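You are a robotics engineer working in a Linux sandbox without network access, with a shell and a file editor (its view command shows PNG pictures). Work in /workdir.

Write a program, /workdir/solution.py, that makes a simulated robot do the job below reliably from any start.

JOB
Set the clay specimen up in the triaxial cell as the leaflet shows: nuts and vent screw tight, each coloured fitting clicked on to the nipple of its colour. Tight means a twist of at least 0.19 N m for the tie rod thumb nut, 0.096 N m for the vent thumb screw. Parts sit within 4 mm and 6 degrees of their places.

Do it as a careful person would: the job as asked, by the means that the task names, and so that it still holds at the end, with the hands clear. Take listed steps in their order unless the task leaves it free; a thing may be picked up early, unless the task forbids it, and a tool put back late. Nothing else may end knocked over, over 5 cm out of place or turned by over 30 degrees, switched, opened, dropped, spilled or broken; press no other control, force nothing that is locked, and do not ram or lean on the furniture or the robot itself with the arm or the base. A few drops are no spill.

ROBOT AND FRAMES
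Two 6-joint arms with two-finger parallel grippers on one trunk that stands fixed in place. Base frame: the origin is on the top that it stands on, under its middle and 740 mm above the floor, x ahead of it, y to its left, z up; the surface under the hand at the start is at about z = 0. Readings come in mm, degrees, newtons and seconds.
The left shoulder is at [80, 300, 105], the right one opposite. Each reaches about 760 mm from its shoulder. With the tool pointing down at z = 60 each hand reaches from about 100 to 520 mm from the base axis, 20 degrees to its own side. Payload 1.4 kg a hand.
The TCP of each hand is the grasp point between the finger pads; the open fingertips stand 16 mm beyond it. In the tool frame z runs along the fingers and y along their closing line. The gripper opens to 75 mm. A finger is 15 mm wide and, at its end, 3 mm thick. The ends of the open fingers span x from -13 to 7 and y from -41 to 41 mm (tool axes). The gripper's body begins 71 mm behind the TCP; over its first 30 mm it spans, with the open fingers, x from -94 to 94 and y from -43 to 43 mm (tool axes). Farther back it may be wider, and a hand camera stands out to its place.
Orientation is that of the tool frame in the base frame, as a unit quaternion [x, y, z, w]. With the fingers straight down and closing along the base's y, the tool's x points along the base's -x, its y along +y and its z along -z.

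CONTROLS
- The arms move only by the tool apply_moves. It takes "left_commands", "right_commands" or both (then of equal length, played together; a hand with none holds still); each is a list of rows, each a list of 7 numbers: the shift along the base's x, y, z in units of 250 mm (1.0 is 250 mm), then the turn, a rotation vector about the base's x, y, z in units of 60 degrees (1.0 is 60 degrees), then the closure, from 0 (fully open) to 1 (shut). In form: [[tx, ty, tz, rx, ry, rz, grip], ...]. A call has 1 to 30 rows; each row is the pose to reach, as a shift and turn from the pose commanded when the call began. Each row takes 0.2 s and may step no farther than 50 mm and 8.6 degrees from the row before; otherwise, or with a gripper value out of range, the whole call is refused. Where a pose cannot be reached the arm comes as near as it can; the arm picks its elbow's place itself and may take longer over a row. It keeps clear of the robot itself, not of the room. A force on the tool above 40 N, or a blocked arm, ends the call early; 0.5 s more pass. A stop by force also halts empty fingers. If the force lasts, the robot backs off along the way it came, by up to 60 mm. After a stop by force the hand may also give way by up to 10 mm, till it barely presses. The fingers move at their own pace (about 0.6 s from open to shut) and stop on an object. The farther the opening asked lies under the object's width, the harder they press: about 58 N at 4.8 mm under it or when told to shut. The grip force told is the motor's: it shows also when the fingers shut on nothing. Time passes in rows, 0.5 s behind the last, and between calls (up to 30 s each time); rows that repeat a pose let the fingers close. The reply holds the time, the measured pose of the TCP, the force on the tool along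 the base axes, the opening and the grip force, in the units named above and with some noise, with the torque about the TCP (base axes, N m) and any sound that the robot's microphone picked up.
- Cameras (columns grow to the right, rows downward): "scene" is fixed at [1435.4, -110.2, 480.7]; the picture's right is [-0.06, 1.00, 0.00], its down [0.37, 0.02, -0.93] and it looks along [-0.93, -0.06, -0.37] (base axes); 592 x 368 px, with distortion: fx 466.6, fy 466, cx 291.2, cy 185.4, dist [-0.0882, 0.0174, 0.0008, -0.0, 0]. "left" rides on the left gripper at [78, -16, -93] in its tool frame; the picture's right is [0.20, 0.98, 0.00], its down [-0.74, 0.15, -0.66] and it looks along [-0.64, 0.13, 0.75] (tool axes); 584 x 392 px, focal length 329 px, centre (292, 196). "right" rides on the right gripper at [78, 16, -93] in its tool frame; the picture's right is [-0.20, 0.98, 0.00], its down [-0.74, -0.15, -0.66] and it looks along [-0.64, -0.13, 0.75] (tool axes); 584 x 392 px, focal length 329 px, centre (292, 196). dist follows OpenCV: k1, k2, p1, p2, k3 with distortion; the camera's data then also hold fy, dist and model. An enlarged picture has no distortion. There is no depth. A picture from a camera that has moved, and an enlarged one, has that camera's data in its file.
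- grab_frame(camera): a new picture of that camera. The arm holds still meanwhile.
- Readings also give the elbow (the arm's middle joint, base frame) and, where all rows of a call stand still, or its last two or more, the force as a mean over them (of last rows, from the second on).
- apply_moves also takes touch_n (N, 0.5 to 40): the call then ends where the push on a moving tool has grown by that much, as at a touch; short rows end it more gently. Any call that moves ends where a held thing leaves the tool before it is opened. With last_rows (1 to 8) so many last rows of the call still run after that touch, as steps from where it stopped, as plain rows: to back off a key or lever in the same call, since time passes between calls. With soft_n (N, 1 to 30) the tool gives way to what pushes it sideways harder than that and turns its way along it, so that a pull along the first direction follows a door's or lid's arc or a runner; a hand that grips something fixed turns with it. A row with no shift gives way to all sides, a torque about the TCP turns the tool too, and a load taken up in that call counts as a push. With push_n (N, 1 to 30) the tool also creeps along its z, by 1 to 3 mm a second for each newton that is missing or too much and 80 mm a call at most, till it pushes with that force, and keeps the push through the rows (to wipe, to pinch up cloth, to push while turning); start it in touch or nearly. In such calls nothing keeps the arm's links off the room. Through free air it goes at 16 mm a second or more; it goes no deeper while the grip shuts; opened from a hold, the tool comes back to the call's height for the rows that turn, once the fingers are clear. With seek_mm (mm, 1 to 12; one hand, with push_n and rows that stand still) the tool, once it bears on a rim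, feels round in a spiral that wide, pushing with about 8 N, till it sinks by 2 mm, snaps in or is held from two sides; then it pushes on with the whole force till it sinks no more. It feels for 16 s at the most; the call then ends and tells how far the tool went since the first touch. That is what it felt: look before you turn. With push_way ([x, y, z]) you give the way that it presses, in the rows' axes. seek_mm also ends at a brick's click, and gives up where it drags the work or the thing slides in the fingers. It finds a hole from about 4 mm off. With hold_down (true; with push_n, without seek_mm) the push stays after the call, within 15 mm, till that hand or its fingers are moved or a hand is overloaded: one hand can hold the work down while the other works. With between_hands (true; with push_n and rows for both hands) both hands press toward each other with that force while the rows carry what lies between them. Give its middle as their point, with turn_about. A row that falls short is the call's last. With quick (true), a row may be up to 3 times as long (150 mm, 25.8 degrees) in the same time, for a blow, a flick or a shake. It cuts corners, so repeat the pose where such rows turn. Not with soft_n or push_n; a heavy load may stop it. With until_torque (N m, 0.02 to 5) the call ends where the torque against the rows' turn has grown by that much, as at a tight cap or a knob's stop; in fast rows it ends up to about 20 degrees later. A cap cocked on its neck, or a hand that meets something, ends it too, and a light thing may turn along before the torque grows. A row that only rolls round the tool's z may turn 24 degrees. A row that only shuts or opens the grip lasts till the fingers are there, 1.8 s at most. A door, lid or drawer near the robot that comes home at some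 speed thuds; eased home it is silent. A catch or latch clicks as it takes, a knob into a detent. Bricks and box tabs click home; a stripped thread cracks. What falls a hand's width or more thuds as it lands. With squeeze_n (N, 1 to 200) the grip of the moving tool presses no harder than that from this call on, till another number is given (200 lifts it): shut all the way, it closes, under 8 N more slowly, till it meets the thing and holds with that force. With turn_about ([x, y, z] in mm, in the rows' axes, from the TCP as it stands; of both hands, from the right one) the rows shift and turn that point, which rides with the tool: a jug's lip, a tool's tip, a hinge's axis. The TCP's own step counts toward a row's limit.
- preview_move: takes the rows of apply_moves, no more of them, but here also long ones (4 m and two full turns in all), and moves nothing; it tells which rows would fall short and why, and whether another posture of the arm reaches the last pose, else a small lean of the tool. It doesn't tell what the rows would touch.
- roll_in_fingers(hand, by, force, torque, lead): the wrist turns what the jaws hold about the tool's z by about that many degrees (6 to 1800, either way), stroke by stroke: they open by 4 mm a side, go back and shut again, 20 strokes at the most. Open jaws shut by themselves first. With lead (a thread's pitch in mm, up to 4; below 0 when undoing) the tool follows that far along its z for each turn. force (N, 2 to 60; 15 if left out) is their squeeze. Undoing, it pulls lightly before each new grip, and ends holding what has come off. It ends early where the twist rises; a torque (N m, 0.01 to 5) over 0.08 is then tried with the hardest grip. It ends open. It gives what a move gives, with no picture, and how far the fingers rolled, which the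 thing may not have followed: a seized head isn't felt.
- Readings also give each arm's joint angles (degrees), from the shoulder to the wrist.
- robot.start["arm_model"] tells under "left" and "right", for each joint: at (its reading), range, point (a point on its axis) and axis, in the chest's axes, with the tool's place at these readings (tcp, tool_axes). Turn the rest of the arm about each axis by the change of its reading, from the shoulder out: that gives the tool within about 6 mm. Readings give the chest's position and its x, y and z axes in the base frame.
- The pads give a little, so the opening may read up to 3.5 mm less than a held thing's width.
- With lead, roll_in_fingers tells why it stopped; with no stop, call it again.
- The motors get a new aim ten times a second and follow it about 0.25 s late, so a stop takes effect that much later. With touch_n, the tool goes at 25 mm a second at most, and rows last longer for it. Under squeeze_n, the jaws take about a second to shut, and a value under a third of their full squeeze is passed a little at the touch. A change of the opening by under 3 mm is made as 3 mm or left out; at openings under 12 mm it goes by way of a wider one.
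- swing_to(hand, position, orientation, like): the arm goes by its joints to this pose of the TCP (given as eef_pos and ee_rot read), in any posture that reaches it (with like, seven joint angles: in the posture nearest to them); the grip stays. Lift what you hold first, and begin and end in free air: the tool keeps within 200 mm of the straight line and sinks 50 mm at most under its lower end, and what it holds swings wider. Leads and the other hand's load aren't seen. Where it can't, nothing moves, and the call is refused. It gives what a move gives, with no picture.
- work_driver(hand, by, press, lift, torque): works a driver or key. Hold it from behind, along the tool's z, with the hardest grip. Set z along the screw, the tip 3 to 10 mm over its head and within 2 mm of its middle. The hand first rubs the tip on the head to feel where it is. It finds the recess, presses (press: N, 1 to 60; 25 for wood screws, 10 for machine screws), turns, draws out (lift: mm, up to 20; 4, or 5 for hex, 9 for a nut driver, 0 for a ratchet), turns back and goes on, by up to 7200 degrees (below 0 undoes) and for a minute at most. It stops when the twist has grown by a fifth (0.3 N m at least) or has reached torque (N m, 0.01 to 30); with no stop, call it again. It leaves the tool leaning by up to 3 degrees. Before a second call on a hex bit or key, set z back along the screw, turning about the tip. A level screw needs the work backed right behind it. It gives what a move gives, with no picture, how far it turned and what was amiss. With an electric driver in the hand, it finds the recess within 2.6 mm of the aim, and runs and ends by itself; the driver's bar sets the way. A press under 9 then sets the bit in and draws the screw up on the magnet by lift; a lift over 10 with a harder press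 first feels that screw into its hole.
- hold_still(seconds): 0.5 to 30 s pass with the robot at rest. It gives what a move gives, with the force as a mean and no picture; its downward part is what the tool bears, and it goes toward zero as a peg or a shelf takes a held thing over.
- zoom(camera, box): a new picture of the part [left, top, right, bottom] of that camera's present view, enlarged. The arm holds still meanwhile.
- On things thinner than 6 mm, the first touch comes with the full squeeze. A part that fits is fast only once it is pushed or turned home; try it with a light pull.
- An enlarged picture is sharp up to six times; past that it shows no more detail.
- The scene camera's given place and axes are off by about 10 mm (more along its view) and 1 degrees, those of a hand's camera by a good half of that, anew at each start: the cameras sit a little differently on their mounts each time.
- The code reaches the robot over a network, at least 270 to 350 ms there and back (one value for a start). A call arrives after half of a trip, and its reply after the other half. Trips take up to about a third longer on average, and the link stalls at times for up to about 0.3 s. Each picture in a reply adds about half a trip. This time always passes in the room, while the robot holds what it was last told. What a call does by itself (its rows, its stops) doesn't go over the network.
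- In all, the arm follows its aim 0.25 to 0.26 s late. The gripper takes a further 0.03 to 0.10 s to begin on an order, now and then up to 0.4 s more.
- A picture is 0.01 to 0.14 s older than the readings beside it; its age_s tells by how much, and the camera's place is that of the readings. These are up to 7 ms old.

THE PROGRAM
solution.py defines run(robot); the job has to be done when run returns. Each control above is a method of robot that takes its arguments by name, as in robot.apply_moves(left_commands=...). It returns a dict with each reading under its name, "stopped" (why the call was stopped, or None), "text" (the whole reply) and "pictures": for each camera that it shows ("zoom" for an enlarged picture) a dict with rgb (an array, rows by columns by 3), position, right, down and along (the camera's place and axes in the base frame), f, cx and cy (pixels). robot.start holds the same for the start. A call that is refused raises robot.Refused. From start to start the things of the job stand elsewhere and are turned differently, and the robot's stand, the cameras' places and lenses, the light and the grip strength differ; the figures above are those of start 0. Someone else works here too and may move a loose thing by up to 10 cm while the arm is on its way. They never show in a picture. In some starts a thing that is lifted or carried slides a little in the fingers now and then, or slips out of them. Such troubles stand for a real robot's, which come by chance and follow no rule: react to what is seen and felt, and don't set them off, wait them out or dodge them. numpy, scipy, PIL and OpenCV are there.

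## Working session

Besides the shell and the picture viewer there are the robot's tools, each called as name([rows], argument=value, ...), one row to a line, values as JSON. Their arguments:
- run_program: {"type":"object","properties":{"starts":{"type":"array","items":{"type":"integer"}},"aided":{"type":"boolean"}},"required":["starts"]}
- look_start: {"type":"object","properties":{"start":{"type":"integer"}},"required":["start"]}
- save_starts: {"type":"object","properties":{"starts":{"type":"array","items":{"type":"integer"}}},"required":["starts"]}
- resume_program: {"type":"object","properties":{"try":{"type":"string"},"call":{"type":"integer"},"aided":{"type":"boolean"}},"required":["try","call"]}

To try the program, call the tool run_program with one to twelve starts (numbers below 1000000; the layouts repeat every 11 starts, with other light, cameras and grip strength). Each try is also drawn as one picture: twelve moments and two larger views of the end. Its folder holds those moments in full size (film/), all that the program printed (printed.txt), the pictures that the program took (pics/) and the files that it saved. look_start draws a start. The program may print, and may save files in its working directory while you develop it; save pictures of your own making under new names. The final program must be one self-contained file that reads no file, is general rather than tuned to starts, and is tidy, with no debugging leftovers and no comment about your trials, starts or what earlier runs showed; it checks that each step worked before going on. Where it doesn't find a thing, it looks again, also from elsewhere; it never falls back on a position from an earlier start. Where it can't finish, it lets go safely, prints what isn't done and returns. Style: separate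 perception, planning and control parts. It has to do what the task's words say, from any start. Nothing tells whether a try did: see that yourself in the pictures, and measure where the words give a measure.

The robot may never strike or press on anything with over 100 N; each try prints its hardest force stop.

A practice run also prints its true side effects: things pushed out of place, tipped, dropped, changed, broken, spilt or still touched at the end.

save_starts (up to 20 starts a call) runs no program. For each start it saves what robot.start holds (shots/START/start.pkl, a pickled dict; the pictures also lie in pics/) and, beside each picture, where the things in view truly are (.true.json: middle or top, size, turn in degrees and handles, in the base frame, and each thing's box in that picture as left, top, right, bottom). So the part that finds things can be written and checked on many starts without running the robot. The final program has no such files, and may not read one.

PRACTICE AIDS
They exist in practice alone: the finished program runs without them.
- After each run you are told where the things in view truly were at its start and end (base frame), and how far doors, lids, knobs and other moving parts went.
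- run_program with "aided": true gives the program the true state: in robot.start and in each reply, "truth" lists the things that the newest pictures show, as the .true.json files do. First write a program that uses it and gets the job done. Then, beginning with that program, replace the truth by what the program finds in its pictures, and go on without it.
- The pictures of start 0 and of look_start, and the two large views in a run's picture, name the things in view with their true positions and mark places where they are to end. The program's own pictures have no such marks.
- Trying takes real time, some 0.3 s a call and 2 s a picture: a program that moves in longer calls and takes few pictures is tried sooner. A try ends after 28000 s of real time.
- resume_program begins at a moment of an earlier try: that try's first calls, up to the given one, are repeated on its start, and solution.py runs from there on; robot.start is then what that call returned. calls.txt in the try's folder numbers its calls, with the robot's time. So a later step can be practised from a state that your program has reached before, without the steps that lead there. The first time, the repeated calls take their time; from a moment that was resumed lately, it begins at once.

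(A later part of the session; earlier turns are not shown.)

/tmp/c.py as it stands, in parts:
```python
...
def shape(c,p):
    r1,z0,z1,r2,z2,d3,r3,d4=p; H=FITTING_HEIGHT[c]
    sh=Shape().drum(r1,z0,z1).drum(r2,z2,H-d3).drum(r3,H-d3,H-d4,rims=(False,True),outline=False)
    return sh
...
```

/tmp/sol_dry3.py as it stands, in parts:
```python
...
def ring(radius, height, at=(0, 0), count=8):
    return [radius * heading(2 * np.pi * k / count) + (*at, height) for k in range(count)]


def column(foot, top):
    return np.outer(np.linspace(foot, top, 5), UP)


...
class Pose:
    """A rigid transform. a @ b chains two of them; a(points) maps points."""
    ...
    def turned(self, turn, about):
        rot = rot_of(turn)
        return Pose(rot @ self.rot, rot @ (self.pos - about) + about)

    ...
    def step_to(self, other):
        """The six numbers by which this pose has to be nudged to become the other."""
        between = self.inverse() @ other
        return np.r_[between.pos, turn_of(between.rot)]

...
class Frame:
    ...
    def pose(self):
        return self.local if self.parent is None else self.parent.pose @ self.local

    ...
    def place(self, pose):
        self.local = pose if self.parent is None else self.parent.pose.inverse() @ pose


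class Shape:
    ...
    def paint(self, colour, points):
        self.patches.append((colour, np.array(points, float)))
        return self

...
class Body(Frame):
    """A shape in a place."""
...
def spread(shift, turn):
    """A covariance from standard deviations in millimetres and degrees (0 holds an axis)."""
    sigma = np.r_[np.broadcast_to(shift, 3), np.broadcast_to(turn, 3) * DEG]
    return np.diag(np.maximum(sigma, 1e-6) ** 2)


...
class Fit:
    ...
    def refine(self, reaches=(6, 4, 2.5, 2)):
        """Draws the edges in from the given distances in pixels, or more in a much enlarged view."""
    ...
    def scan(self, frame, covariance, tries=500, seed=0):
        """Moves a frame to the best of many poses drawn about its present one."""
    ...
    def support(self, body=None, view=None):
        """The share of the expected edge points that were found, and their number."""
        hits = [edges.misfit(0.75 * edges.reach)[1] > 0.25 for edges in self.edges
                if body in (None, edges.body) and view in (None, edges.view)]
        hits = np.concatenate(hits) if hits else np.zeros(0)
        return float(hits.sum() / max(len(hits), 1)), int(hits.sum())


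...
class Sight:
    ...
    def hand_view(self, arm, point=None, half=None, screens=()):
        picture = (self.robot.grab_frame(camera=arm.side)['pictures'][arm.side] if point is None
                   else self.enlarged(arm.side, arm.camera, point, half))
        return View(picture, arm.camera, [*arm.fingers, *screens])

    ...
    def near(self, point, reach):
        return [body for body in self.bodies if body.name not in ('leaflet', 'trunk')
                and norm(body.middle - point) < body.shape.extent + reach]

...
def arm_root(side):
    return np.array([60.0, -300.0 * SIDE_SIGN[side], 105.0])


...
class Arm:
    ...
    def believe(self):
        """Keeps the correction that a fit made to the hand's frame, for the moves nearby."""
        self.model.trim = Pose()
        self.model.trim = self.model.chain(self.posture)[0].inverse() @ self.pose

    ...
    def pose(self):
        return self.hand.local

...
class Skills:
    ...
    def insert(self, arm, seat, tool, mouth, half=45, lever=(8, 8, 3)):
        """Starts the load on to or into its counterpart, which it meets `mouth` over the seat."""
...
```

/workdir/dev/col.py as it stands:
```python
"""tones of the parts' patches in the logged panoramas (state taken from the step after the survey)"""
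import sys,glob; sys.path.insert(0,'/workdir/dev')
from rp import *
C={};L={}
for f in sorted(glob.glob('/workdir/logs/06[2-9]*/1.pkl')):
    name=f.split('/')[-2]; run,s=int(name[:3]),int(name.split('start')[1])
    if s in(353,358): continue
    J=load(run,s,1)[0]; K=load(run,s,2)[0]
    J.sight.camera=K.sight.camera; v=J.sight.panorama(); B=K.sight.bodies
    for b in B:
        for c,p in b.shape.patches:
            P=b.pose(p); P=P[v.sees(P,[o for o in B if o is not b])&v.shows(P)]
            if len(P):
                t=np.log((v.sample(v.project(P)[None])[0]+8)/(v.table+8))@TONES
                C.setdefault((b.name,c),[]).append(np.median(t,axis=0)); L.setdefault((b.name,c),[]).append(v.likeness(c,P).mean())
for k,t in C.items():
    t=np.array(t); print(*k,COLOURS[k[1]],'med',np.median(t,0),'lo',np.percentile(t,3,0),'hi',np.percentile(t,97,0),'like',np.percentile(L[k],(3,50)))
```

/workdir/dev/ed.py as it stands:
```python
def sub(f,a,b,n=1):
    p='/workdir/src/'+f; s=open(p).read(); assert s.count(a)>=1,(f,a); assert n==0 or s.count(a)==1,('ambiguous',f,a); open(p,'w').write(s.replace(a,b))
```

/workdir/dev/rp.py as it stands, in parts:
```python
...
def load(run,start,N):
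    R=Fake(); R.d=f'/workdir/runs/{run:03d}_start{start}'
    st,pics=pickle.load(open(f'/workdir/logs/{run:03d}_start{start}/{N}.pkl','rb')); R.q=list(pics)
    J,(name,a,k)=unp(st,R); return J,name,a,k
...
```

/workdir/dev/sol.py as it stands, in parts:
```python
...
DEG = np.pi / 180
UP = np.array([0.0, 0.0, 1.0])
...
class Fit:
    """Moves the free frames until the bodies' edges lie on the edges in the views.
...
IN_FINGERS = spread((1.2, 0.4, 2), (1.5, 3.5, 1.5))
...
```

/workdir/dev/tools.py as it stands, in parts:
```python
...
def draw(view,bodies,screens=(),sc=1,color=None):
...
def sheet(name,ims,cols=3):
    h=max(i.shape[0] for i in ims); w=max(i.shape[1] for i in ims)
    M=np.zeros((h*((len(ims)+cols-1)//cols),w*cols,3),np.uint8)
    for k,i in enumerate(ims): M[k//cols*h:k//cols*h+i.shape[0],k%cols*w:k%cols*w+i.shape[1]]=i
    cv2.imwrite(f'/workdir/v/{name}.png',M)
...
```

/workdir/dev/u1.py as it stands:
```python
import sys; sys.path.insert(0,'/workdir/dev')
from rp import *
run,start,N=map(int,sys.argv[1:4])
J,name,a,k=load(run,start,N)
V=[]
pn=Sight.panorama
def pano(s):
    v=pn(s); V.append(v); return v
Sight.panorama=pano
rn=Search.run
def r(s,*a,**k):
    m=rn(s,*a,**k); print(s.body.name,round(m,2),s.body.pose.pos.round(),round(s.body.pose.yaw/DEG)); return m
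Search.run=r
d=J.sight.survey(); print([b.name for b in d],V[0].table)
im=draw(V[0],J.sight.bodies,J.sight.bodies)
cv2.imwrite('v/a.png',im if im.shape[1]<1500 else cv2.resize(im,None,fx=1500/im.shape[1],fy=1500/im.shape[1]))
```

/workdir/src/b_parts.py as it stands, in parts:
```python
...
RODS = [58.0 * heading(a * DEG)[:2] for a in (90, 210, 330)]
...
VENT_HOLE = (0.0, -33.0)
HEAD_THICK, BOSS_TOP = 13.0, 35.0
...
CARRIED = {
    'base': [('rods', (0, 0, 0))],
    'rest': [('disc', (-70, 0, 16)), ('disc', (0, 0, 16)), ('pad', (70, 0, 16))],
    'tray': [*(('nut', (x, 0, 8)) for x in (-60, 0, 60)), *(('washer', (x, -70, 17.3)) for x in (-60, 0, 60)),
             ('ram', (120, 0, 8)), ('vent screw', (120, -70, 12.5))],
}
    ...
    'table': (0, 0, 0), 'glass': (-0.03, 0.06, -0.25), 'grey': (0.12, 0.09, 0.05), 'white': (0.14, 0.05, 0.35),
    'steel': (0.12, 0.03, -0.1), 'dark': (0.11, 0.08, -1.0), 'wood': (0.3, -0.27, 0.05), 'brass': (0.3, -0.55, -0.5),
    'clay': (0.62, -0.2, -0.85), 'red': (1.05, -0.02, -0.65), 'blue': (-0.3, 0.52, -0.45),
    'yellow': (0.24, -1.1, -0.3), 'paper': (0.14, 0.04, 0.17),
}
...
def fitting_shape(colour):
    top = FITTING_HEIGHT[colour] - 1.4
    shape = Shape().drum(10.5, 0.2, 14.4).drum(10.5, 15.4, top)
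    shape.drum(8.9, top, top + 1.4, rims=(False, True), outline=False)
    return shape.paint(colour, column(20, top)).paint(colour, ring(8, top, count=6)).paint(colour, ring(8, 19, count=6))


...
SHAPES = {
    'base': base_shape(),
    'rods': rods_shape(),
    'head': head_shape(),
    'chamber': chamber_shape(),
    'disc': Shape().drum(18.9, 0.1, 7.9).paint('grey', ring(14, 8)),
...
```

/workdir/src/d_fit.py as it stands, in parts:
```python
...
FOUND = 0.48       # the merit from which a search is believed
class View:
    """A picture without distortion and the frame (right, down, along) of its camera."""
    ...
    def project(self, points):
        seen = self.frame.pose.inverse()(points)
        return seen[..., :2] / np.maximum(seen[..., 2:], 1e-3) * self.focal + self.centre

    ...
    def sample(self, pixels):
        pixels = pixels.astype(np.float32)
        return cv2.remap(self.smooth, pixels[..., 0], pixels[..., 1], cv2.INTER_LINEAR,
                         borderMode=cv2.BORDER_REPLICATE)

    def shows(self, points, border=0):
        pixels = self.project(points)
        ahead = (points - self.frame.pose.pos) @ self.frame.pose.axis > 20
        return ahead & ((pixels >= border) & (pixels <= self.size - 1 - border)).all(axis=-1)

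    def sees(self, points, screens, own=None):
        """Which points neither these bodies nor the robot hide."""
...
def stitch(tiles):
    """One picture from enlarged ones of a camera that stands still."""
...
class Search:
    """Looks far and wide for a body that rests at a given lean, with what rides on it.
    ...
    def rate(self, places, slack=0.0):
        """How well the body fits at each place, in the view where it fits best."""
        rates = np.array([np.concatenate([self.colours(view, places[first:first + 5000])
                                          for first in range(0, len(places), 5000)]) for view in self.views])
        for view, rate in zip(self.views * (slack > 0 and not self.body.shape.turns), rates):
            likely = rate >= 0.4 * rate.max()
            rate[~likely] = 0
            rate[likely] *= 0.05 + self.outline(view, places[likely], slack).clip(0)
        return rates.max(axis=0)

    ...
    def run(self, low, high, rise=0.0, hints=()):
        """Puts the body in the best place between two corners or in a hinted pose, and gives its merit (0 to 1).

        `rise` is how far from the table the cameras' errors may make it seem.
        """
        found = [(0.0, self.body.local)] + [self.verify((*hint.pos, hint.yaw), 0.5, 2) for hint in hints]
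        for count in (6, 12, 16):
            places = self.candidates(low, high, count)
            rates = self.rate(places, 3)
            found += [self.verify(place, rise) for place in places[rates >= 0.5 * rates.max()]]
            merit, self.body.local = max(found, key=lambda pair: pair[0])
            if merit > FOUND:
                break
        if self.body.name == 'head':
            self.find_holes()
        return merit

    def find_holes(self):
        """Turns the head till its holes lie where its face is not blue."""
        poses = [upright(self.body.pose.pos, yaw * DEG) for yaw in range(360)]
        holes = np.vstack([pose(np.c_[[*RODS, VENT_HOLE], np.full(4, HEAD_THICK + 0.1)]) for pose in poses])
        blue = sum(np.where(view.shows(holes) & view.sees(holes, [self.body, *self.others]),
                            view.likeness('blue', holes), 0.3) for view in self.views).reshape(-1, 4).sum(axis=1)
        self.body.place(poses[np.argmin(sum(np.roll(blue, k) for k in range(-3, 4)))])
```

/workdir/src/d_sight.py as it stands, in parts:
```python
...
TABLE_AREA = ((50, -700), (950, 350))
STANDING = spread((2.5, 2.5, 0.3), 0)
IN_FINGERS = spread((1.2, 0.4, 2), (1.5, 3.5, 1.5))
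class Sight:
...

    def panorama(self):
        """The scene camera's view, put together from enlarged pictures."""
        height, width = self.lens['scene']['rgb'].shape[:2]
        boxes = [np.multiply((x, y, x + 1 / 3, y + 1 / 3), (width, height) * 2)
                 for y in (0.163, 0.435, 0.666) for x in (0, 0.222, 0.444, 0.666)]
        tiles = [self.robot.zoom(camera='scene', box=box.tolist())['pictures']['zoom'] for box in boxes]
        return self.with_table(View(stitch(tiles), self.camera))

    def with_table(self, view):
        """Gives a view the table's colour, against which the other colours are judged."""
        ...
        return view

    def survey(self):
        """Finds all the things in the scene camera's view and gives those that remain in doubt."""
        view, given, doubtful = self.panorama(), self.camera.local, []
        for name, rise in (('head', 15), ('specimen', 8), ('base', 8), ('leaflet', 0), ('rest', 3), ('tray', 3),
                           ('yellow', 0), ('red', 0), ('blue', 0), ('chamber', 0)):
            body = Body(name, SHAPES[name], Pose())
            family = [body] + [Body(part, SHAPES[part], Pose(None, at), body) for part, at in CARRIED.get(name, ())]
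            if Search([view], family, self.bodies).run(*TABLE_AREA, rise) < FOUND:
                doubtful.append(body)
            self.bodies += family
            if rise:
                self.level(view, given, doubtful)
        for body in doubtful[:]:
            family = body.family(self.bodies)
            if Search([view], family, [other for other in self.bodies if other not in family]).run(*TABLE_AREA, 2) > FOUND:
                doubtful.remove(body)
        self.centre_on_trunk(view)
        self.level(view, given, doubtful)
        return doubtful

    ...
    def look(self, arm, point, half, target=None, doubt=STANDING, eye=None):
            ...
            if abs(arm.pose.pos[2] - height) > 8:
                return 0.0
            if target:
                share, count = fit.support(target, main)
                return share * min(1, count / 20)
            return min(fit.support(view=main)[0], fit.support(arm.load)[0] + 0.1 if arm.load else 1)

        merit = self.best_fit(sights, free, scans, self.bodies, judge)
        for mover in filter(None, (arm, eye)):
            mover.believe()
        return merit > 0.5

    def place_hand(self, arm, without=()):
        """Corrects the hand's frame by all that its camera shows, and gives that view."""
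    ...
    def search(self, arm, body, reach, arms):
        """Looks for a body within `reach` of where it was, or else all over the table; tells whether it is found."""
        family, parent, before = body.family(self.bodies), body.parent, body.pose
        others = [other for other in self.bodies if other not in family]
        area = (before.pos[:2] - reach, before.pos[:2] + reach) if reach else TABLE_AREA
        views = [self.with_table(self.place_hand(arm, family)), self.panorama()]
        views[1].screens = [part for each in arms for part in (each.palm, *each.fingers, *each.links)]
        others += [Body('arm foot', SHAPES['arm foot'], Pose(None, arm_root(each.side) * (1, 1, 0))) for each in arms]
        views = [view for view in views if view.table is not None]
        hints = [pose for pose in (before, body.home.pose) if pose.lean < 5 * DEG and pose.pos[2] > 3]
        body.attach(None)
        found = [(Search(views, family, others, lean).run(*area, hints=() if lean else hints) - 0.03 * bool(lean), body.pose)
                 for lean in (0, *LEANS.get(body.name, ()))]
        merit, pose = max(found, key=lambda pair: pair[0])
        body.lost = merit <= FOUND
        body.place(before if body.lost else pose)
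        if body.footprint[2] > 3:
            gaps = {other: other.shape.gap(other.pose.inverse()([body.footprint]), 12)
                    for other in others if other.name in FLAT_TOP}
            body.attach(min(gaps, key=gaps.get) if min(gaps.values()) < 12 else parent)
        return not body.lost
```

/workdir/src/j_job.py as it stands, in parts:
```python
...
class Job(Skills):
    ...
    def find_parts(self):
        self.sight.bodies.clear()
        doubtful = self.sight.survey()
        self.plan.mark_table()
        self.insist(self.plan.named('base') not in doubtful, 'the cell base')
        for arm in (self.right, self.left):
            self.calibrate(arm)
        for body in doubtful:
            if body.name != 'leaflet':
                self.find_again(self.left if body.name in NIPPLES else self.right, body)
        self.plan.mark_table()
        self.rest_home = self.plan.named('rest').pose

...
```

```bash
cd /workdir; export OMP_NUM_THREADS=1; cat dev/h2.py | head -40; cat > /tmp/u4.py <<'EOF'
import sys; sys.path.insert(0,'/workdir/dev')
from rp import *
ims=[]
for run,s,N in((65,360,3),(65,360,4),(63,333,7)):
    J,name,a,k=load(run,s,N); arm=a[0]; v=J.sight.hand_view(arm,arm.load.middle,40); start=arm.grasp.local
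    for d in (0,8,14,20,26):
        arm.grasp.local=start; doubt=IN_FINGERS+spread((1.5,0,2.5),(0,6,0)) if d else IN_FINGERS
        arm.grasp.local=start@Pose(None,(0,0,-d))
        fit=Fit([(v,[arm.load])],{arm.grasp:doubt},J.sight.near(arm.load.middle,120))
        if d: fit.scan(arm.grasp,doubt,800,0)
        sh=fit.refine((6,4,3,2,2)).support(); print(s,N,d,np.round(sh,2),start.step_to(arm.grasp.local)/[1,1,1,DEG,DEG,DEG])
        if d in(0,20): ims.append(cv2.resize(draw(v,[arm.load],sc=2),(480,322),interpolation=cv2.INTER_AREA))
sheet('a',ims,3)
EOF
python3 /tmp/u4.py
```

```text
import sys; sys.path.insert(0,'/workdir/dev')
from rp import *
import re,time
np.set_printoptions(precision=1,suppress=True,linewidth=250)
run=int(sys.argv[1])
def flush():
    global out,big
    if out: print('BIG' if big else 'ok',' '.join(out),flush=True)
    out=[]; big=False
out=[]; big=False
for s in map(int,sys.argv[2:]):
    g=None
    for line in open(f'/workdir/logs/{run:03d}_start{s}/log.txt'):
        if 'close_on' in line and 'True' in line: flush(); g=None; head=line.split()[1:-1]
        m=re.match(r'  (in_hand|look)#(\d+).*grasp',line)
        if not m: continue
        J,name,a,k=load(run,s,int(m[2])); arm=a[0]
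        if g is None: g=g0=arm.grasp.local; out=[str(s),*head]
        arm.grasp.local=g; LAST['merit']=1
        getattr(J.sight,name)(*a,**k); d=g.step_to(arm.grasp.local); g=arm.grasp.local; e=g0.step_to(g)
        out.append(f"{name[0]}{m[2]}[{e[0]:.1f},{e[2]:.1f},{e[4]/DEG:.0f}]"+(f"!{LAST['merit']:.2f}" if LAST['merit']<0.7 else ''))
        big|=norm(e[:3])>3 or abs(e[4])>6*DEG or LAST['merit']<.6
    flush()
360 3 0 [  0.47 128.  ] [-0.86 -0.24  0.25  2.38 -3.65 -0.  ]
360 3 8 [  0.56 158.  ] [ 1.26  0.19 -5.81  0.61  5.2   0.  ]
360 3 14 [  0.59 139.  ] [  1.04   0.45 -20.77   1.43  -6.21  -0.01]
360 3 20 [  0.95 173.  ] [  1.14   0.5  -24.48   1.01  -0.47  -0.  ]
360 3 26 [  0.95 174.  ] [  1.16   0.51 -24.49   1.02  -0.46  -0.  ]
360 4 0 [  0.48 126.  ] [-1.86 -0.21  0.8   0.99 -3.2  -0.  ]
360 4 8 [  0.4 118. ] [-1.71 -0.41 -1.77  2.74  1.03  0.02]
360 4 14 [  0.42 125.  ] [ -2.16  -0.02 -12.49   0.82   5.15  -0.  ]
360 4 20 [  0.69 138.  ] [ -1.2    0.24 -22.11   1.4   -9.02  -0.  ]
360 4 26 [  0.99 151.  ] [ -1.97   0.24 -26.78   0.76   1.46  -0.  ]
333 7 0 [  0.43 122.  ] [-0.84  0.19  0.13 -1.52  4.36  0.01]
333 7 8 [  0.96 345.  ] [  0.02  -0.   -16.75   0.05  -7.81  -0.  ]
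333 7 14 [  0.96 344.  ] [  0.05   0.   -16.77   0.04  -7.8   -0.  ]
333 7 20 [  0.96 344.  ] [  0.08   0.01 -16.79   0.04  -7.78  -0.  ]
333 7 26 [  0.96 344.  ] [  0.11   0.01 -16.82   0.03  -7.76  -0.  ]
```

```bash
cd /workdir; export OMP_NUM_THREADS=1; grep -h "out of reach," logs/06[345]*/log.txt | cut -c1-230; cat > /tmp/e2.py <<'EOF'
import sys; sys.path.insert(0,'/workdir/dev')
from ed import sub
# colours
sub('b_parts.py',"""'dark': (0.11, 0.08, -1.0), 'wood': (0.3, -0.27, 0.05), 'brass': (0.3, -0.55, -0.5),
    'clay': (0.62, -0.2, -0.85), 'red': (1.05, -0.02, -0.65), 'blue': (-0.3, 0.52, -0.45),
    'yellow': (0.24, -1.1, -0.3), 'paper': (0.14, 0.04, 0.17),""","""'dark': (0.11, 0.08, -0.85), 'wood': (0.3, -0.26, 0.03), 'brass': (0.28, -0.46, -0.48),
    'clay': (0.6, -0.18, -0.88), 'red': (1.05, -0.02, -0.7), 'blue': (-0.3, 0.52, -0.5),
    'yellow': (0.24, -1.08, -0.35), 'paper': (0.14, 0.04, 0.14),""")
sub('b_parts.py',"shape.paint(colour, column(20, top)).paint(colour, ring(8, top, count=6)).paint(colour, ring(8, 19, count=6))",
 "shape.paint(colour, column(20, top - 2)).paint(colour, ring(8, top - 8, count=6) + ring(8, 19, count=6))")
# head
s=open('/workdir/src/d_fit.py').read()
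a=s.index("        if self.body.name == 'head':\n            self.find_holes()")
s=s[:a]+'''        if self.body.name == 'head':
            turn_to_holes(self.body, range(360), self.views, self.others)
        return merit


def turn_to_holes(head, turns, views, screens):
    """Turns the head by the angle that puts its holes on the darkest spots of its face, and gives that angle."""
    poses = [head.pose.turned(turn * DEG * UP, head.pose.pos) for turn in turns]
    holes = np.array([pose(np.c_[[*RODS, VENT_HOLE], np.full(4, HEAD_THICK + 0.1)]) for pose in poses]).reshape(-1, 3)
    darkness = 0.0
    for view in views:
        inner, outer = (np.log(view.sample(view.project(holes[:, None] + ring(radius, 0))).sum(axis=2) + 24)
                        for radius in (1.2, 8))
        seen = view.shows(holes, 3) & view.sees(holes, [head, *screens])
        darkness += np.where(seen, (np.percentile(outer, 30, axis=1) - inner.mean(axis=1)).clip(0, 0.7), 0.06)
    best = darkness.reshape(-1, 4).sum(axis=1).argmax()
    head.place(poses[best])
    return turns[best]
'''
open('/workdir/src/d_fit.py','w').write(s)
sub('d_fit.py',"self.views * (slack > 0 and not self.body.shape.turns), rates):","self.views * (slack > 0 and self.body.name not in CARRIED and self.body.name != 'head'), rates):")
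sub('d_sight.py',"""        for mover in filter(None, (arm, eye)):
            mover.believe()
        return merit > 0.5""","""        for mover in filter(None, (arm, eye)):
            mover.believe()
        if merit > 0.5 and target and target.name == 'head':
            return turn_to_holes(target, (0, 120, 240), (close, scene), things) == 0
        return merit > 0.5""")
sub('d_sight.py',"""    def panorama(self):
        \"\"\"The scene camera's view, put together from enlarged pictures.\"\"\"""","""    def panorama(self, arms):
        \"\"\"The scene camera's view, put together from enlarged pictures.\"\"\"""")
sub('d_sight.py',"""        return self.with_table(View(stitch(tiles), self.camera))""","""        screens = [part for arm in arms for part in (arm.palm, *arm.fingers, *arm.links)]
        return self.with_table(View(stitch(tiles), self.camera, screens))""")
sub('d_sight.py',"    def survey(self):","    def survey(self, arms):")
sub('d_sight.py',"self.panorama(), self.camera.local, []","self.panorama(arms), self.camera.local, []")
sub('d_sight.py',"""self.panorama()]
        views[1].screens = [part for each in arms for part in (each.palm, *each.fingers, *each.links)]
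        others += [Body('arm foot', SHAPES['arm foot'], Pose(None, arm_root(each.side) * (1, 1, 0))) for each in arms]
""","""self.panorama(arms)]
""")
sub('d_sight.py',"others = [other for other in self.bodies if other not in family]\n        area","others = [other for other in self.bodies + ARM_FEET if other not in family]\n        area")
sub('d_sight.py',"if Search([view], family, self.bodies).run(","if Search([view], family, self.bodies + ARM_FEET).run(")
sub('d_sight.py',"""            if Search([view], family, [other for other in self.bodies if other not in family]).run(*TABLE_AREA, 2) > FOUND:
""","""            others = [other for other in self.bodies + ARM_FEET if other not in family]
            if Search([view], family, others).run(*TABLE_AREA, 2) > FOUND:
""")
sub('d_sight.py',"STANDING = spread","ARM_FEET = [Body('arm foot', SHAPES['arm foot'], Pose(None, (60, y, 0))) for y in (300, -300)]\nSTANDING = spread")
sub('j_job.py',"self.sight.survey()","self.sight.survey(self.plan.arms)")
EOF
python3 /tmp/e2.py; python3 dev/build.py; sed -i 's/v=J.sight.panorama();/v=J.sight.panorama(J.plan.arms);/' dev/col.py; sed -i 's/def pano(s):/def pano(s,a):/; s/v=pn(s);/v=pn(s,a);/; s/d=J.sight.survey()/J.sight.bodies.clear(); d=J.sight.survey(J.plan.arms)/' dev/u1.py; sed -i 's/OFF {n} {(e-off).round()}. for n,e in E.items() if norm(e-off)>(16 if n==.leaflet. else 6)/OFF {n} {(e-off).round()}'"'"' for n,e in E.items() if norm(e-off)>(16 if n=="leaflet" else 9)/' dev/sv2.py
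(timeout 560 python3 dev/sv2.py 0 2 > /tmp/sv_a.txt 2>&1 &); timeout 560 python3 dev/sv2.py 1 2 > /tmp/sv_b.txt 2>&1; sleep 20; cat /tmp/sv_a.txt /tmp/sv_b.txt | sort -n | cut -c1-160 | sed 's/  */ /g' | awk 'NF>4 || /\[ ?-?([7-9]|1[0-9])\./'
```

```text
  call340 t553 right hand out of reach, approached as far as the arm can: row 19 (row 19: the arm can't take that pose from this posture; short by 32.0 mm and 4.0 degrees)
  call96 t209 right hand out of reach, approached as far as the arm can: row 2 (row 2: joint 4 at its end (1 is at the shoulder); short by 5.0 mm and 0.0 degrees)
  call20 t34 right hand out of reach, approached as far as the arm can: row 8 (row 8: the arm can't take that pose from this posture; short by 29.0 mm and 5.0 degrees)
  call442 t673 right hand out of reach, approached as far as the arm can: row 9 (row 9: the arm can't take that pose from this posture; short by 21.0 mm and 3.0 degrees)
  call503 t750 right hand out of reach, approached as far as the arm can: row 9 (row 9: the arm can't take that pose from this posture; short by 29.0 mm and 4.0 degrees)
  call1213 t1923 right hand out of reach, approached as far as the arm can: row 11 (row 11: joint 4 at its end (1 is at the shoulder); short by 4.0 mm and 2.0 degrees)
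110 12s [-1. -1.] chamber:0.56 
119 12s [-4. -0.] base:0.54 
120 33s [ 2. 20.] ['tray'] tray:0.20 YAW leaflet 119 OFF ram [ -10. -583.] OFF leaflet [-298. 628.]
221 20s [-2. 2.] ['chamber'] chamber:0.46 
223 13s [-2. 3.] ['red'] red:0.42 
330 11s [-2. -3.] chamber:0.58 
333 11s [-1. 2.] red:0.48 
337 11s [-2. 1.] head:0.55 
340 13s [-2. 2.] ['red'] red:0.23 
342 12s [9. 4.] 
348 12s [-3. 1.] yellow:0.48 
352 12s [-3. 3.] chamber:0.58 
354 11s [-1. 9.] OFF ram [ 0. -9.]
358 13s [-2. -1.] ['red'] yellow:0.57 red:0.12 OFF red [ 330. -235.]
359 11s [-3. 4.] yellow:0.50 
```

```bash
cd /workdir; wc -l src/*.py; ls dev; ls logs | tail -15
```

```text
   334 src/a_geometry.py
   180 src/b_parts.py
   446 src/d_fit.py
   257 src/d_sight.py
    89 src/e_kin.py
   134 src/f_hand.py
   137 src/g_plan.py
   407 src/g_tasks.py
   235 src/h_arm.py
   361 src/i_skills.py
   369 src/j_job.py
  2949 total
__pycache__
blk.py
build.py
cal1.py
cal10.pkl
cal2.py
cal21.pkl
cal3.py
cal4.py
cal5.py
ch1.py
col.py
d1.py
d2.py
d3.py
dims.pkl
dims.py
dims2.py
dry.py
dry2.py
dry3.py
ed.py
exp.py
f1.py
far22.pkl
feas.py
fing0.py
fing1.py
fing2.py
frozen
gen_poses.py
gripviews.pkl
gv.py
h1.py
h2.py
h3.py
kin0.py
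known10.pkl
known21.pkl
lag2.py
lag3.py
lag4.py
lagplot.py
launch.py
lg.sh
lib.py
m1.py
m2.py
models.pkl
mont.py
old
p1.py
p2.py
poses.pkl
pv.py
q1.py
q10.py
q2.py
q3.py
q4.py
q5.py
q6.py
q7.py
q8.py
q9.py
reach.py
rp.py
s1.py
s2.py
s3.py
s4.py
s5.py
s6.py
s7.py
s8.py
show.py
slides.py
sol.py
sv.py
sv2.py
sw11.pkl
sw12.pkl
sw13.pkl
sw14.pkl
sw15.pkl
sw16.pkl
sw17.pkl
sw18.pkl
sw19.pkl
sw20.pkl
sw21.pkl
t1.py
t2.py
t3.py
t4.py
t5.py
t6.py
t_model.py
t_model2.py
tools.py
top.py
topv.py
tr.pkl
tracer.py
u1.py
world10.py
064_start351
065_start352
065_start353
065_start354
065_start355
065_start356
065_start357
065_start358
065_start359
065_start360
065_start361
065_start362
lock0
lock1
lock2
```

```bash
cd /workdir; cat src/j_job.py
```

```text
# =====================================================================================
# The job, in the leaflet's order
# =====================================================================================
TRIES = 6
MISHAPS = (Trouble, ArithmeticError, LookupError, TypeError, ValueError, cv2.error)  # a fit or a plan may break down, too


class Job(Skills):
    """The steps. Each can be begun again after a trouble."""

    def __init__(self, robot):
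        super().__init__(robot)
        self.seated, self.unseen, self.rest_home, self.failures = {}, [], None, 0

    def steps(self):
        rods = range(len(RODS))
        return [
            ('finding the parts', self.find_parts),
            *((f'the {colour} fitting', self.connect, colour) for colour in ('red', 'blue', 'yellow')),
            ('setting the chamber aside', self.park, 'chamber'),
            ('setting the specimen aside', self.park, 'specimen'),
            ('setting the loading pad aside', self.park_pad),
            ('the lower disc', self.pile_disc, PEDESTAL_TOP),
            ('the specimen', self.pile, 'specimen', PEDESTAL_TOP + 8),
            ('the upper disc', self.pile_disc, PEDESTAL_TOP + 84),
            ('the loading pad', self.pile, 'pad', PEDESTAL_TOP + 92),
            ('putting the disc rest back', self.return_rest),
            ('the chamber', self.set_chamber),
            ('the head', self.set_head),
            *((f'washer {rod + 1}', self.set_washer, rod) for rod in rods),
            *(step for rod in rods for step in ((f'starting nut {rod + 1}', self.start_nut, rod),
                                                (f'running nut {rod + 1} down', self.run_nut, rod))),
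            ('tightening the nuts', self.tighten_nuts),
            ('starting the vent screw', self.start_vent),
            ('running the vent screw down', self.run_vent),
            ('tightening the vent screw', self.tighten_vent),
            ('the ram', self.set_ram),
        ]

    def carry_out(self, step, *arguments):
        """Tries a step till it works; after every second trouble with a new grip."""
        for self.failures in range(TRIES):
            try:
                return step(*arguments)
            except MISHAPS as trouble:
                if self.failures == TRIES - 1:
                    raise
                with suppress(*MISHAPS):
                    self.stop_watching()
                    for arm in (self.right, self.left):
                        if arm.load and (self.failures % 2 or isinstance(trouble, BadHold)):
                            self.put_back(arm)

    def seat(self, at, **how):
        return Seat(Pose(None, at), self.plan.named('base'), **how)

    def top(self):
        return self.plan.named('base').pose((0, 0, ROD_TOP - 8))

    def watch_top(self):
        """After repeated troubles the left arm stays away, as it may be what hinders the right one."""
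        if self.failures % 3 < 2:
            self.watch(self.top())

    def bring(self, arm, name, seat):
        """Has the arm hold a loose part of this name, gripped so that it can go to the seat."""
        if arm.load is None:
            loose = [body for body in self.sight.bodies if body.name == name and body not in self.seated.values()]
            loose = [body for body in loose if body.lost] or loose
            body = loose[0] if len(loose) == 1 else max(loose, key=lambda body: self.plan.grip(arm, body, [seat])[0])
            self.fetch(arm, body, lambda: self.plan.grip(arm, body, [seat]))
        return arm.load

    def install(self, name, seat, put, height=3.0):
        """Has `put` take a part to its seat, unless one has got there before, and looks whether it is there."""
        def on_seat(part):
            off = part.pose.pos - seat.pose.pos
            stands = part is not arm.load and not part.lost and not part.tipped
            return part.name == name and stands and norm(off[:2]) < 3.3 and abs(off[2]) < height

        arm = self.right
        body = next(filter(on_seat, self.sight.bodies), None) or put(name, seat)
        doubt = spread(1.5, (1, 1, 0.5 * body.shape.turns))
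        for _ in range(2):
            if self.look(arm, body.middle, np.clip(body.shape.extent + 25, 50, 95), body, doubt):
                break
            arm.line(raised(arm.pose, 15, 10))
        else:
            try:
                self.find_again(arm, body)
            except Trouble:
                body.lost = False
                self.unseen.append(name)
        if not on_seat(body):
            body.lost = True
            raise Trouble(f'the {name} is not on its seat')
        self.seated[name, tuple(seat.local.pos)] = body

    def occupant(self, name, seat):
        return self.seated[name, tuple(seat.local.pos)]

    def find_parts(self):
        self.sight.bodies.clear()
        doubtful = self.sight.survey(self.plan.arms)
        self.plan.mark_table()
        self.insist(self.plan.named('base') not in doubtful, 'the cell base')
        for arm in (self.right, self.left):
            self.calibrate(arm)
        for body in doubtful:
            if body.name != 'leaflet':
                self.find_again(self.left if body.name in NIPPLES else self.right, body)
        self.plan.mark_table()
        self.rest_home = self.plan.named('rest').pose

    def calibrate(self, arm):
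        """Learns an arm's errors from pictures of the base out of different postures."""
        arm.model = ArmModel(arm.side)
        arm.locate()
        arm.model.learn(arm.joints, arm.factors, arm.read, np.linalg.inv(spread((4, 4, 2), 100)))
        shots = []
        for posture in self.plan.calibration(arm):
            self.travel(arm, posture, 35, 42)
            arm.pause(0.5)
            shots.append((self.sight.hand_view(arm), arm.joints, arm.slack))
        self.insist(self.sight.learn_mount(arm, [view for view, _, _ in shots]), 'a finger')
        self.insist(self.sight.learn_arm(arm, shots) >= 4, 'the cell base')
        if arm is self.right:
            self.stand_aside(arm)

    def connect(self, colour):
        arm, seat = self.left, self.seat((*NIPPLES[colour], NIPPLE_FOOT), way=((0, -2), (0, 35)))
        if colour not in self.seated:
            body, mouth = self.bring(arm, colour, seat), NIPPLE_TOP - NIPPLE_FOOT
            tool = self.way_to(arm, seat)
            self.go(arm, tool(mouth + 20))
            self.check_hold(arm)
            self.insert(arm, seat, tool, mouth, 55)
            self.descend(arm, tool, 2)
            self.click(arm, tool)
            self.seated[colour] = body
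        if arm.load:
            self.leave(arm, seat)
        if len(self.seated) == len(NIPPLES):
            self.stand_aside(arm)

    def park(self, name, spots=None):
        """Stands a part where it is not in the way, or on the best of the spots that a function gives."""
        arm, body = self.right, self.plan.named(name)
        spots = spots or (lambda: self.plan.parking(arm, body))
        if arm.load is None:
            seat = self.fetch(arm, body, lambda: self.plan.grip(arm, body, spots()))
        else:
            seats = self.plan.parking(arm, body)
            seat = seats[self.failures % len(seats)]
        self.stand(arm, seat)
        self.plan.parked.append(body)

    def park_pad(self):
        """Frees the post by which the rest is slid."""
        arm, pad = self.right, self.plan.named('pad')
        if arm.load is not pad:
            if pad.at_home and self.plan.reach(arm, pad) < 0.15 + 0.1 * self.failures:
                self.swing_rest()
            if arm.load:
                self.put_back(arm)
        self.park('pad')

    def swing_rest(self):
        """Hooks the ram behind the rest, where the fingers do not reach, and swings its near end in."""
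        arm, rest = self.right, self.plan.named('rest')
        self.bring(arm, 'ram', Seat(self.plan.named('ram').pose))
        self.go(arm, raised(self.plan.hook(arm, rest)[0][0], 25, 40))
        self.check_hold(arm)
        self.insist(self.look(arm, rest.pose((70, -10, 15)), 70, rest, spread((1, 1, 0), (0, 0, 1))), 'the disc rest')
        path, goal = self.plan.hook(arm, rest)
        arm.line(raised(path[0], 0, 16), 6)
        for up in (16, 16, 14, 12, 10, 8, 6, 4, 2, 0):
            arm.steer(raised(path[0], 0, up))
        arm.follow(arm.postures(path), 4)
        arm.line(raised(arm.pose, -8, 40), 10)
        rest.place(goal)
        self.relocate(rest)

    def relocate(self, rest):
        if not self.look(self.right, rest.pose((35, 0, 15)), 90, rest, spread((4, 4, 0), (0, 0, 4))):
            self.find_again(self.right, rest)

    def slide_rest(self, choose):
        arm, rest, post = self.right, self.plan.named('rest'), Pose(None, HOLDS['rest'].at)
        goal = self.fetch(arm, rest, choose)
        path = [between(rest.pose @ post, goal @ post, share) @ (arm.held @ post).inverse()
                for share in np.linspace(0, 1, 16)[1:]]
        try:
            arm.follow(arm.postures(path), 6, hold=1)
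            arm.settle(path[-1], 2.0, 3)
        finally:
            if arm.load:
                self.release(arm, Seat(goal), 18)
        arm.line(raised(arm.pose, 12, 36), 10)
        self.relocate(rest)

    def return_rest(self):
        rest = self.plan.named('rest')
        if np.any(np.greater(apart(rest.pose, self.rest_home), (25, 14))):
            self.slide_rest(lambda: self.plan.slide_back(self.right, rest, self.rest_home))
        if np.any(np.greater(apart(rest.pose, self.rest_home), (43, 24))):
            raise Trouble('the disc rest is not back in its place')

    def pile_disc(self, height):
        arm, rest = self.right, self.plan.named('rest')
        hardest = min((self.plan.reach(arm, disc) for disc in rest.family(self.sight.bodies)[1:]), default=np.inf)
        if arm.load is None and hardest < 0.3 + 0.2 * self.failures:
            self.slide_rest(lambda: self.plan.slide_in(arm, rest))
        self.pile('disc', height)

    def pile(self, name, height):
        seat = self.seat((0, 0, height), way=((0, -2), (0, 12), (50, 20), (105, 22)), gate=210)
        self.install(name, seat, self.put_on_pile)

    def put_on_pile(self, name, seat):
        self.bring(self.right, name, seat)
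        return self.stack(self.right, seat)

    def set_chamber(self):
        seat = self.seat((0, 0, PLATE_TOP), way=((0, 0), (0, 40), (0, ROD_TOP - PLATE_TOP + 21)))
        self.install('chamber', seat, self.put_chamber)

    def put_chamber(self, name, seat):
        arm, clear, mouth = self.right, ROD_TOP - PLATE_TOP + 16, SPIGOT_TOP - PLATE_TOP
        self.bring(arm, name, seat)
        tool = self.way_to(arm, seat)
        self.go(arm, tool(clear))
        self.watch_top()
        arm.settle(tool(clear), 1.5)
        if self.eye:
            self.insist(self.look(arm, self.top() + 25 * UP, 110), 'the cell')
        arm.settle(tool(clear - 3), 1.5)
        for up in np.arange(clear - 10, mouth + 12, -8):
            arm.steer(tool(up), 0.3)
            self.check_free(arm, tool(up))
        self.insert(arm, seat, tool, mouth, 90)
        self.bear_down(arm, tool, 6, 5.5)
        return self.leave(arm, seat)

    def set_head(self):
        height = PLATE_TOP + CHAMBER_HEIGHT
        self.install('head', self.seat((0, 0, height), way=((0, 0), (0, ROD_TOP - height + 18)), keyed=True), self.put_head)

    def put_head(self, name, seat):
        arm, head, lever = self.right, self.plan.named(name), (25, 25, 58)
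        if arm.load is None and self.plan.grip(arm, head, [seat])[0] < 0.2:
            self.park(name, lambda: self.plan.stopovers(arm, head, seat))
        tool = self.start_on(name, seat, ROD_TOP - seat.local.pos[2], 90, lever)
        self.descend(arm, tool, 0, lever=lever)
        self.bear_down(arm, tool, 2)
        return self.leave(arm, seat)

    def start_on(self, name, seat, mouth, half=45, lever=(8, 8, 3)):
        """Fetches a part and starts it on the rods or in its hole; gives its way."""
        arm = self.right
        self.bring(arm, name, seat)
        tool = self.way_to(arm, seat)
        self.go(arm, tool(mouth + 17))
        self.watch_top()
        self.check_hold(arm)
        self.insert(arm, seat, tool, mouth, half, lever)
        return tool

    def rod_seat(self, rod, height):
        return self.seat((*RODS[rod], height), way=((0, 18), (0, ROD_TOP - height + 18)))

    def set_washer(self, rod):
        self.install('washer', self.rod_seat(rod, HEAD_TOP), self.put_washer)

    def put_washer(self, name, seat):
        arm, mouth = self.right, ROD_TOP - HEAD_TOP
        tool = self.start_on(name, seat, mouth)
        self.descend(arm, tool, 5)
        seen = self.look(arm, seat.pose.pos + 8 * UP, 45)
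        if not seen or norm(arm.miss(tool(5)) * (1, 1, 0.6)) > 4:
            arm.line(tool(mouth + 14), 6)
            raise BadHold('the washer is not on its rod')
        body = self.release(arm, seat)
        body.place(seat.pose)
        arm.line(raised(arm.pose, 0, 36), 10)
        return body

    def put_screw(self, name, seat):
        """Starts a nut or the vent screw and turns it a little under a light push, so that its thread takes."""
        arm, (mouth, height) = self.right, THREADS[name][:2]
        tool, foot = self.start_on(name, seat, mouth), seat.pose.pos
        self.descend(arm, tool, height)
        with suppress(Stopped):
            arm.press(tool(height), 2.5)
            poses = [tool(height).turned(turn * DEG * UP, foot) for turn in self.plan.free_turn(arm, tool(height), foot)]
            arm.play([arm.pressing(pose, 2.5) for pose in poses])
            arm.press(poses[-1], 0)
        return self.leave(arm, seat, height)

    def start_nut(self, rod):
        self.install('nut', self.rod_seat(rod, NUT_SEAT), self.put_screw, 11)

    def run_nut(self, rod):
        """A nut that bears on the head before the others are near it would tip the head."""
        seat = self.rod_seat(rod, NUT_SEAT)
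        self.run_down(self.right, self.occupant('nut', seat), seat, 0.5)

    def tighten_all(self, screws):
        """Goes round the screws until each is found tight at the first turn."""
        for _ in range(4):
            tight = []
            for body in screws:
                tight.append(self.tighten(self.right, body))
                self.rise_from(self.right, body)
            if all(tight):
                return
        raise Trouble(f'the {screws[0].name} does not stay tight')

    def tighten_nuts(self):
        self.tighten_all([self.occupant('nut', self.rod_seat(rod, NUT_SEAT)) for rod in (2, 1, 0)])

    def vent_seat(self):
        return self.seat((*VENT_HOLE, HEAD_TOP - 8), way=((0, 3), (0, 28)))

    def start_vent(self):
        self.install('vent screw', self.vent_seat(), self.put_screw, 7.5)

    def run_vent(self):
        self.run_down(self.right, self.plan.named('vent screw'), self.vent_seat(), 0.1)

    def tighten_vent(self):
        self.tighten_all([self.plan.named('vent screw')])

    def set_ram(self):
        self.install('ram', self.seat((0, 0, RAM_FOOT), way=((0, 0), (0, BOSS_MOUTH - RAM_FOOT + 18))), self.put_ram)

    def put_ram(self, name, seat):
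        arm, tool = self.right, self.start_on(name, seat, BOSS_MOUTH - RAM_FOOT)
        self.descend(arm, tool, 0)
        self.bear_down(arm, tool, 1.5)
        return self.leave(arm, seat)

    def withdraw(self):
        """Puts down whatever is still in a hand, and takes both arms out of the way."""
        for arm in (self.right, self.left):
            with suppress(*MISHAPS):
                if arm.load:
                    self.put_back(arm)
            with suppress(*MISHAPS):
                if arm.load:
                    self.stand(arm, self.plan.parking(arm, arm.load)[0], np.inf)
            with suppress(*MISHAPS):
                self.stand_aside(arm)


def run(robot):
    job = Job(robot)
    steps = job.steps()
    for done, (_, *step) in enumerate(steps):
        try:
            job.carry_out(*step)
        except MISHAPS as trouble:
            print(f'Stopped: {trouble}. Not done:', ', '.join(name for name, *_ in steps[done:]))
            break
    job.withdraw()
    if job.unseen:
        print('Put in place, but not seen there afterwards:', ', '.join(job.unseen))
```

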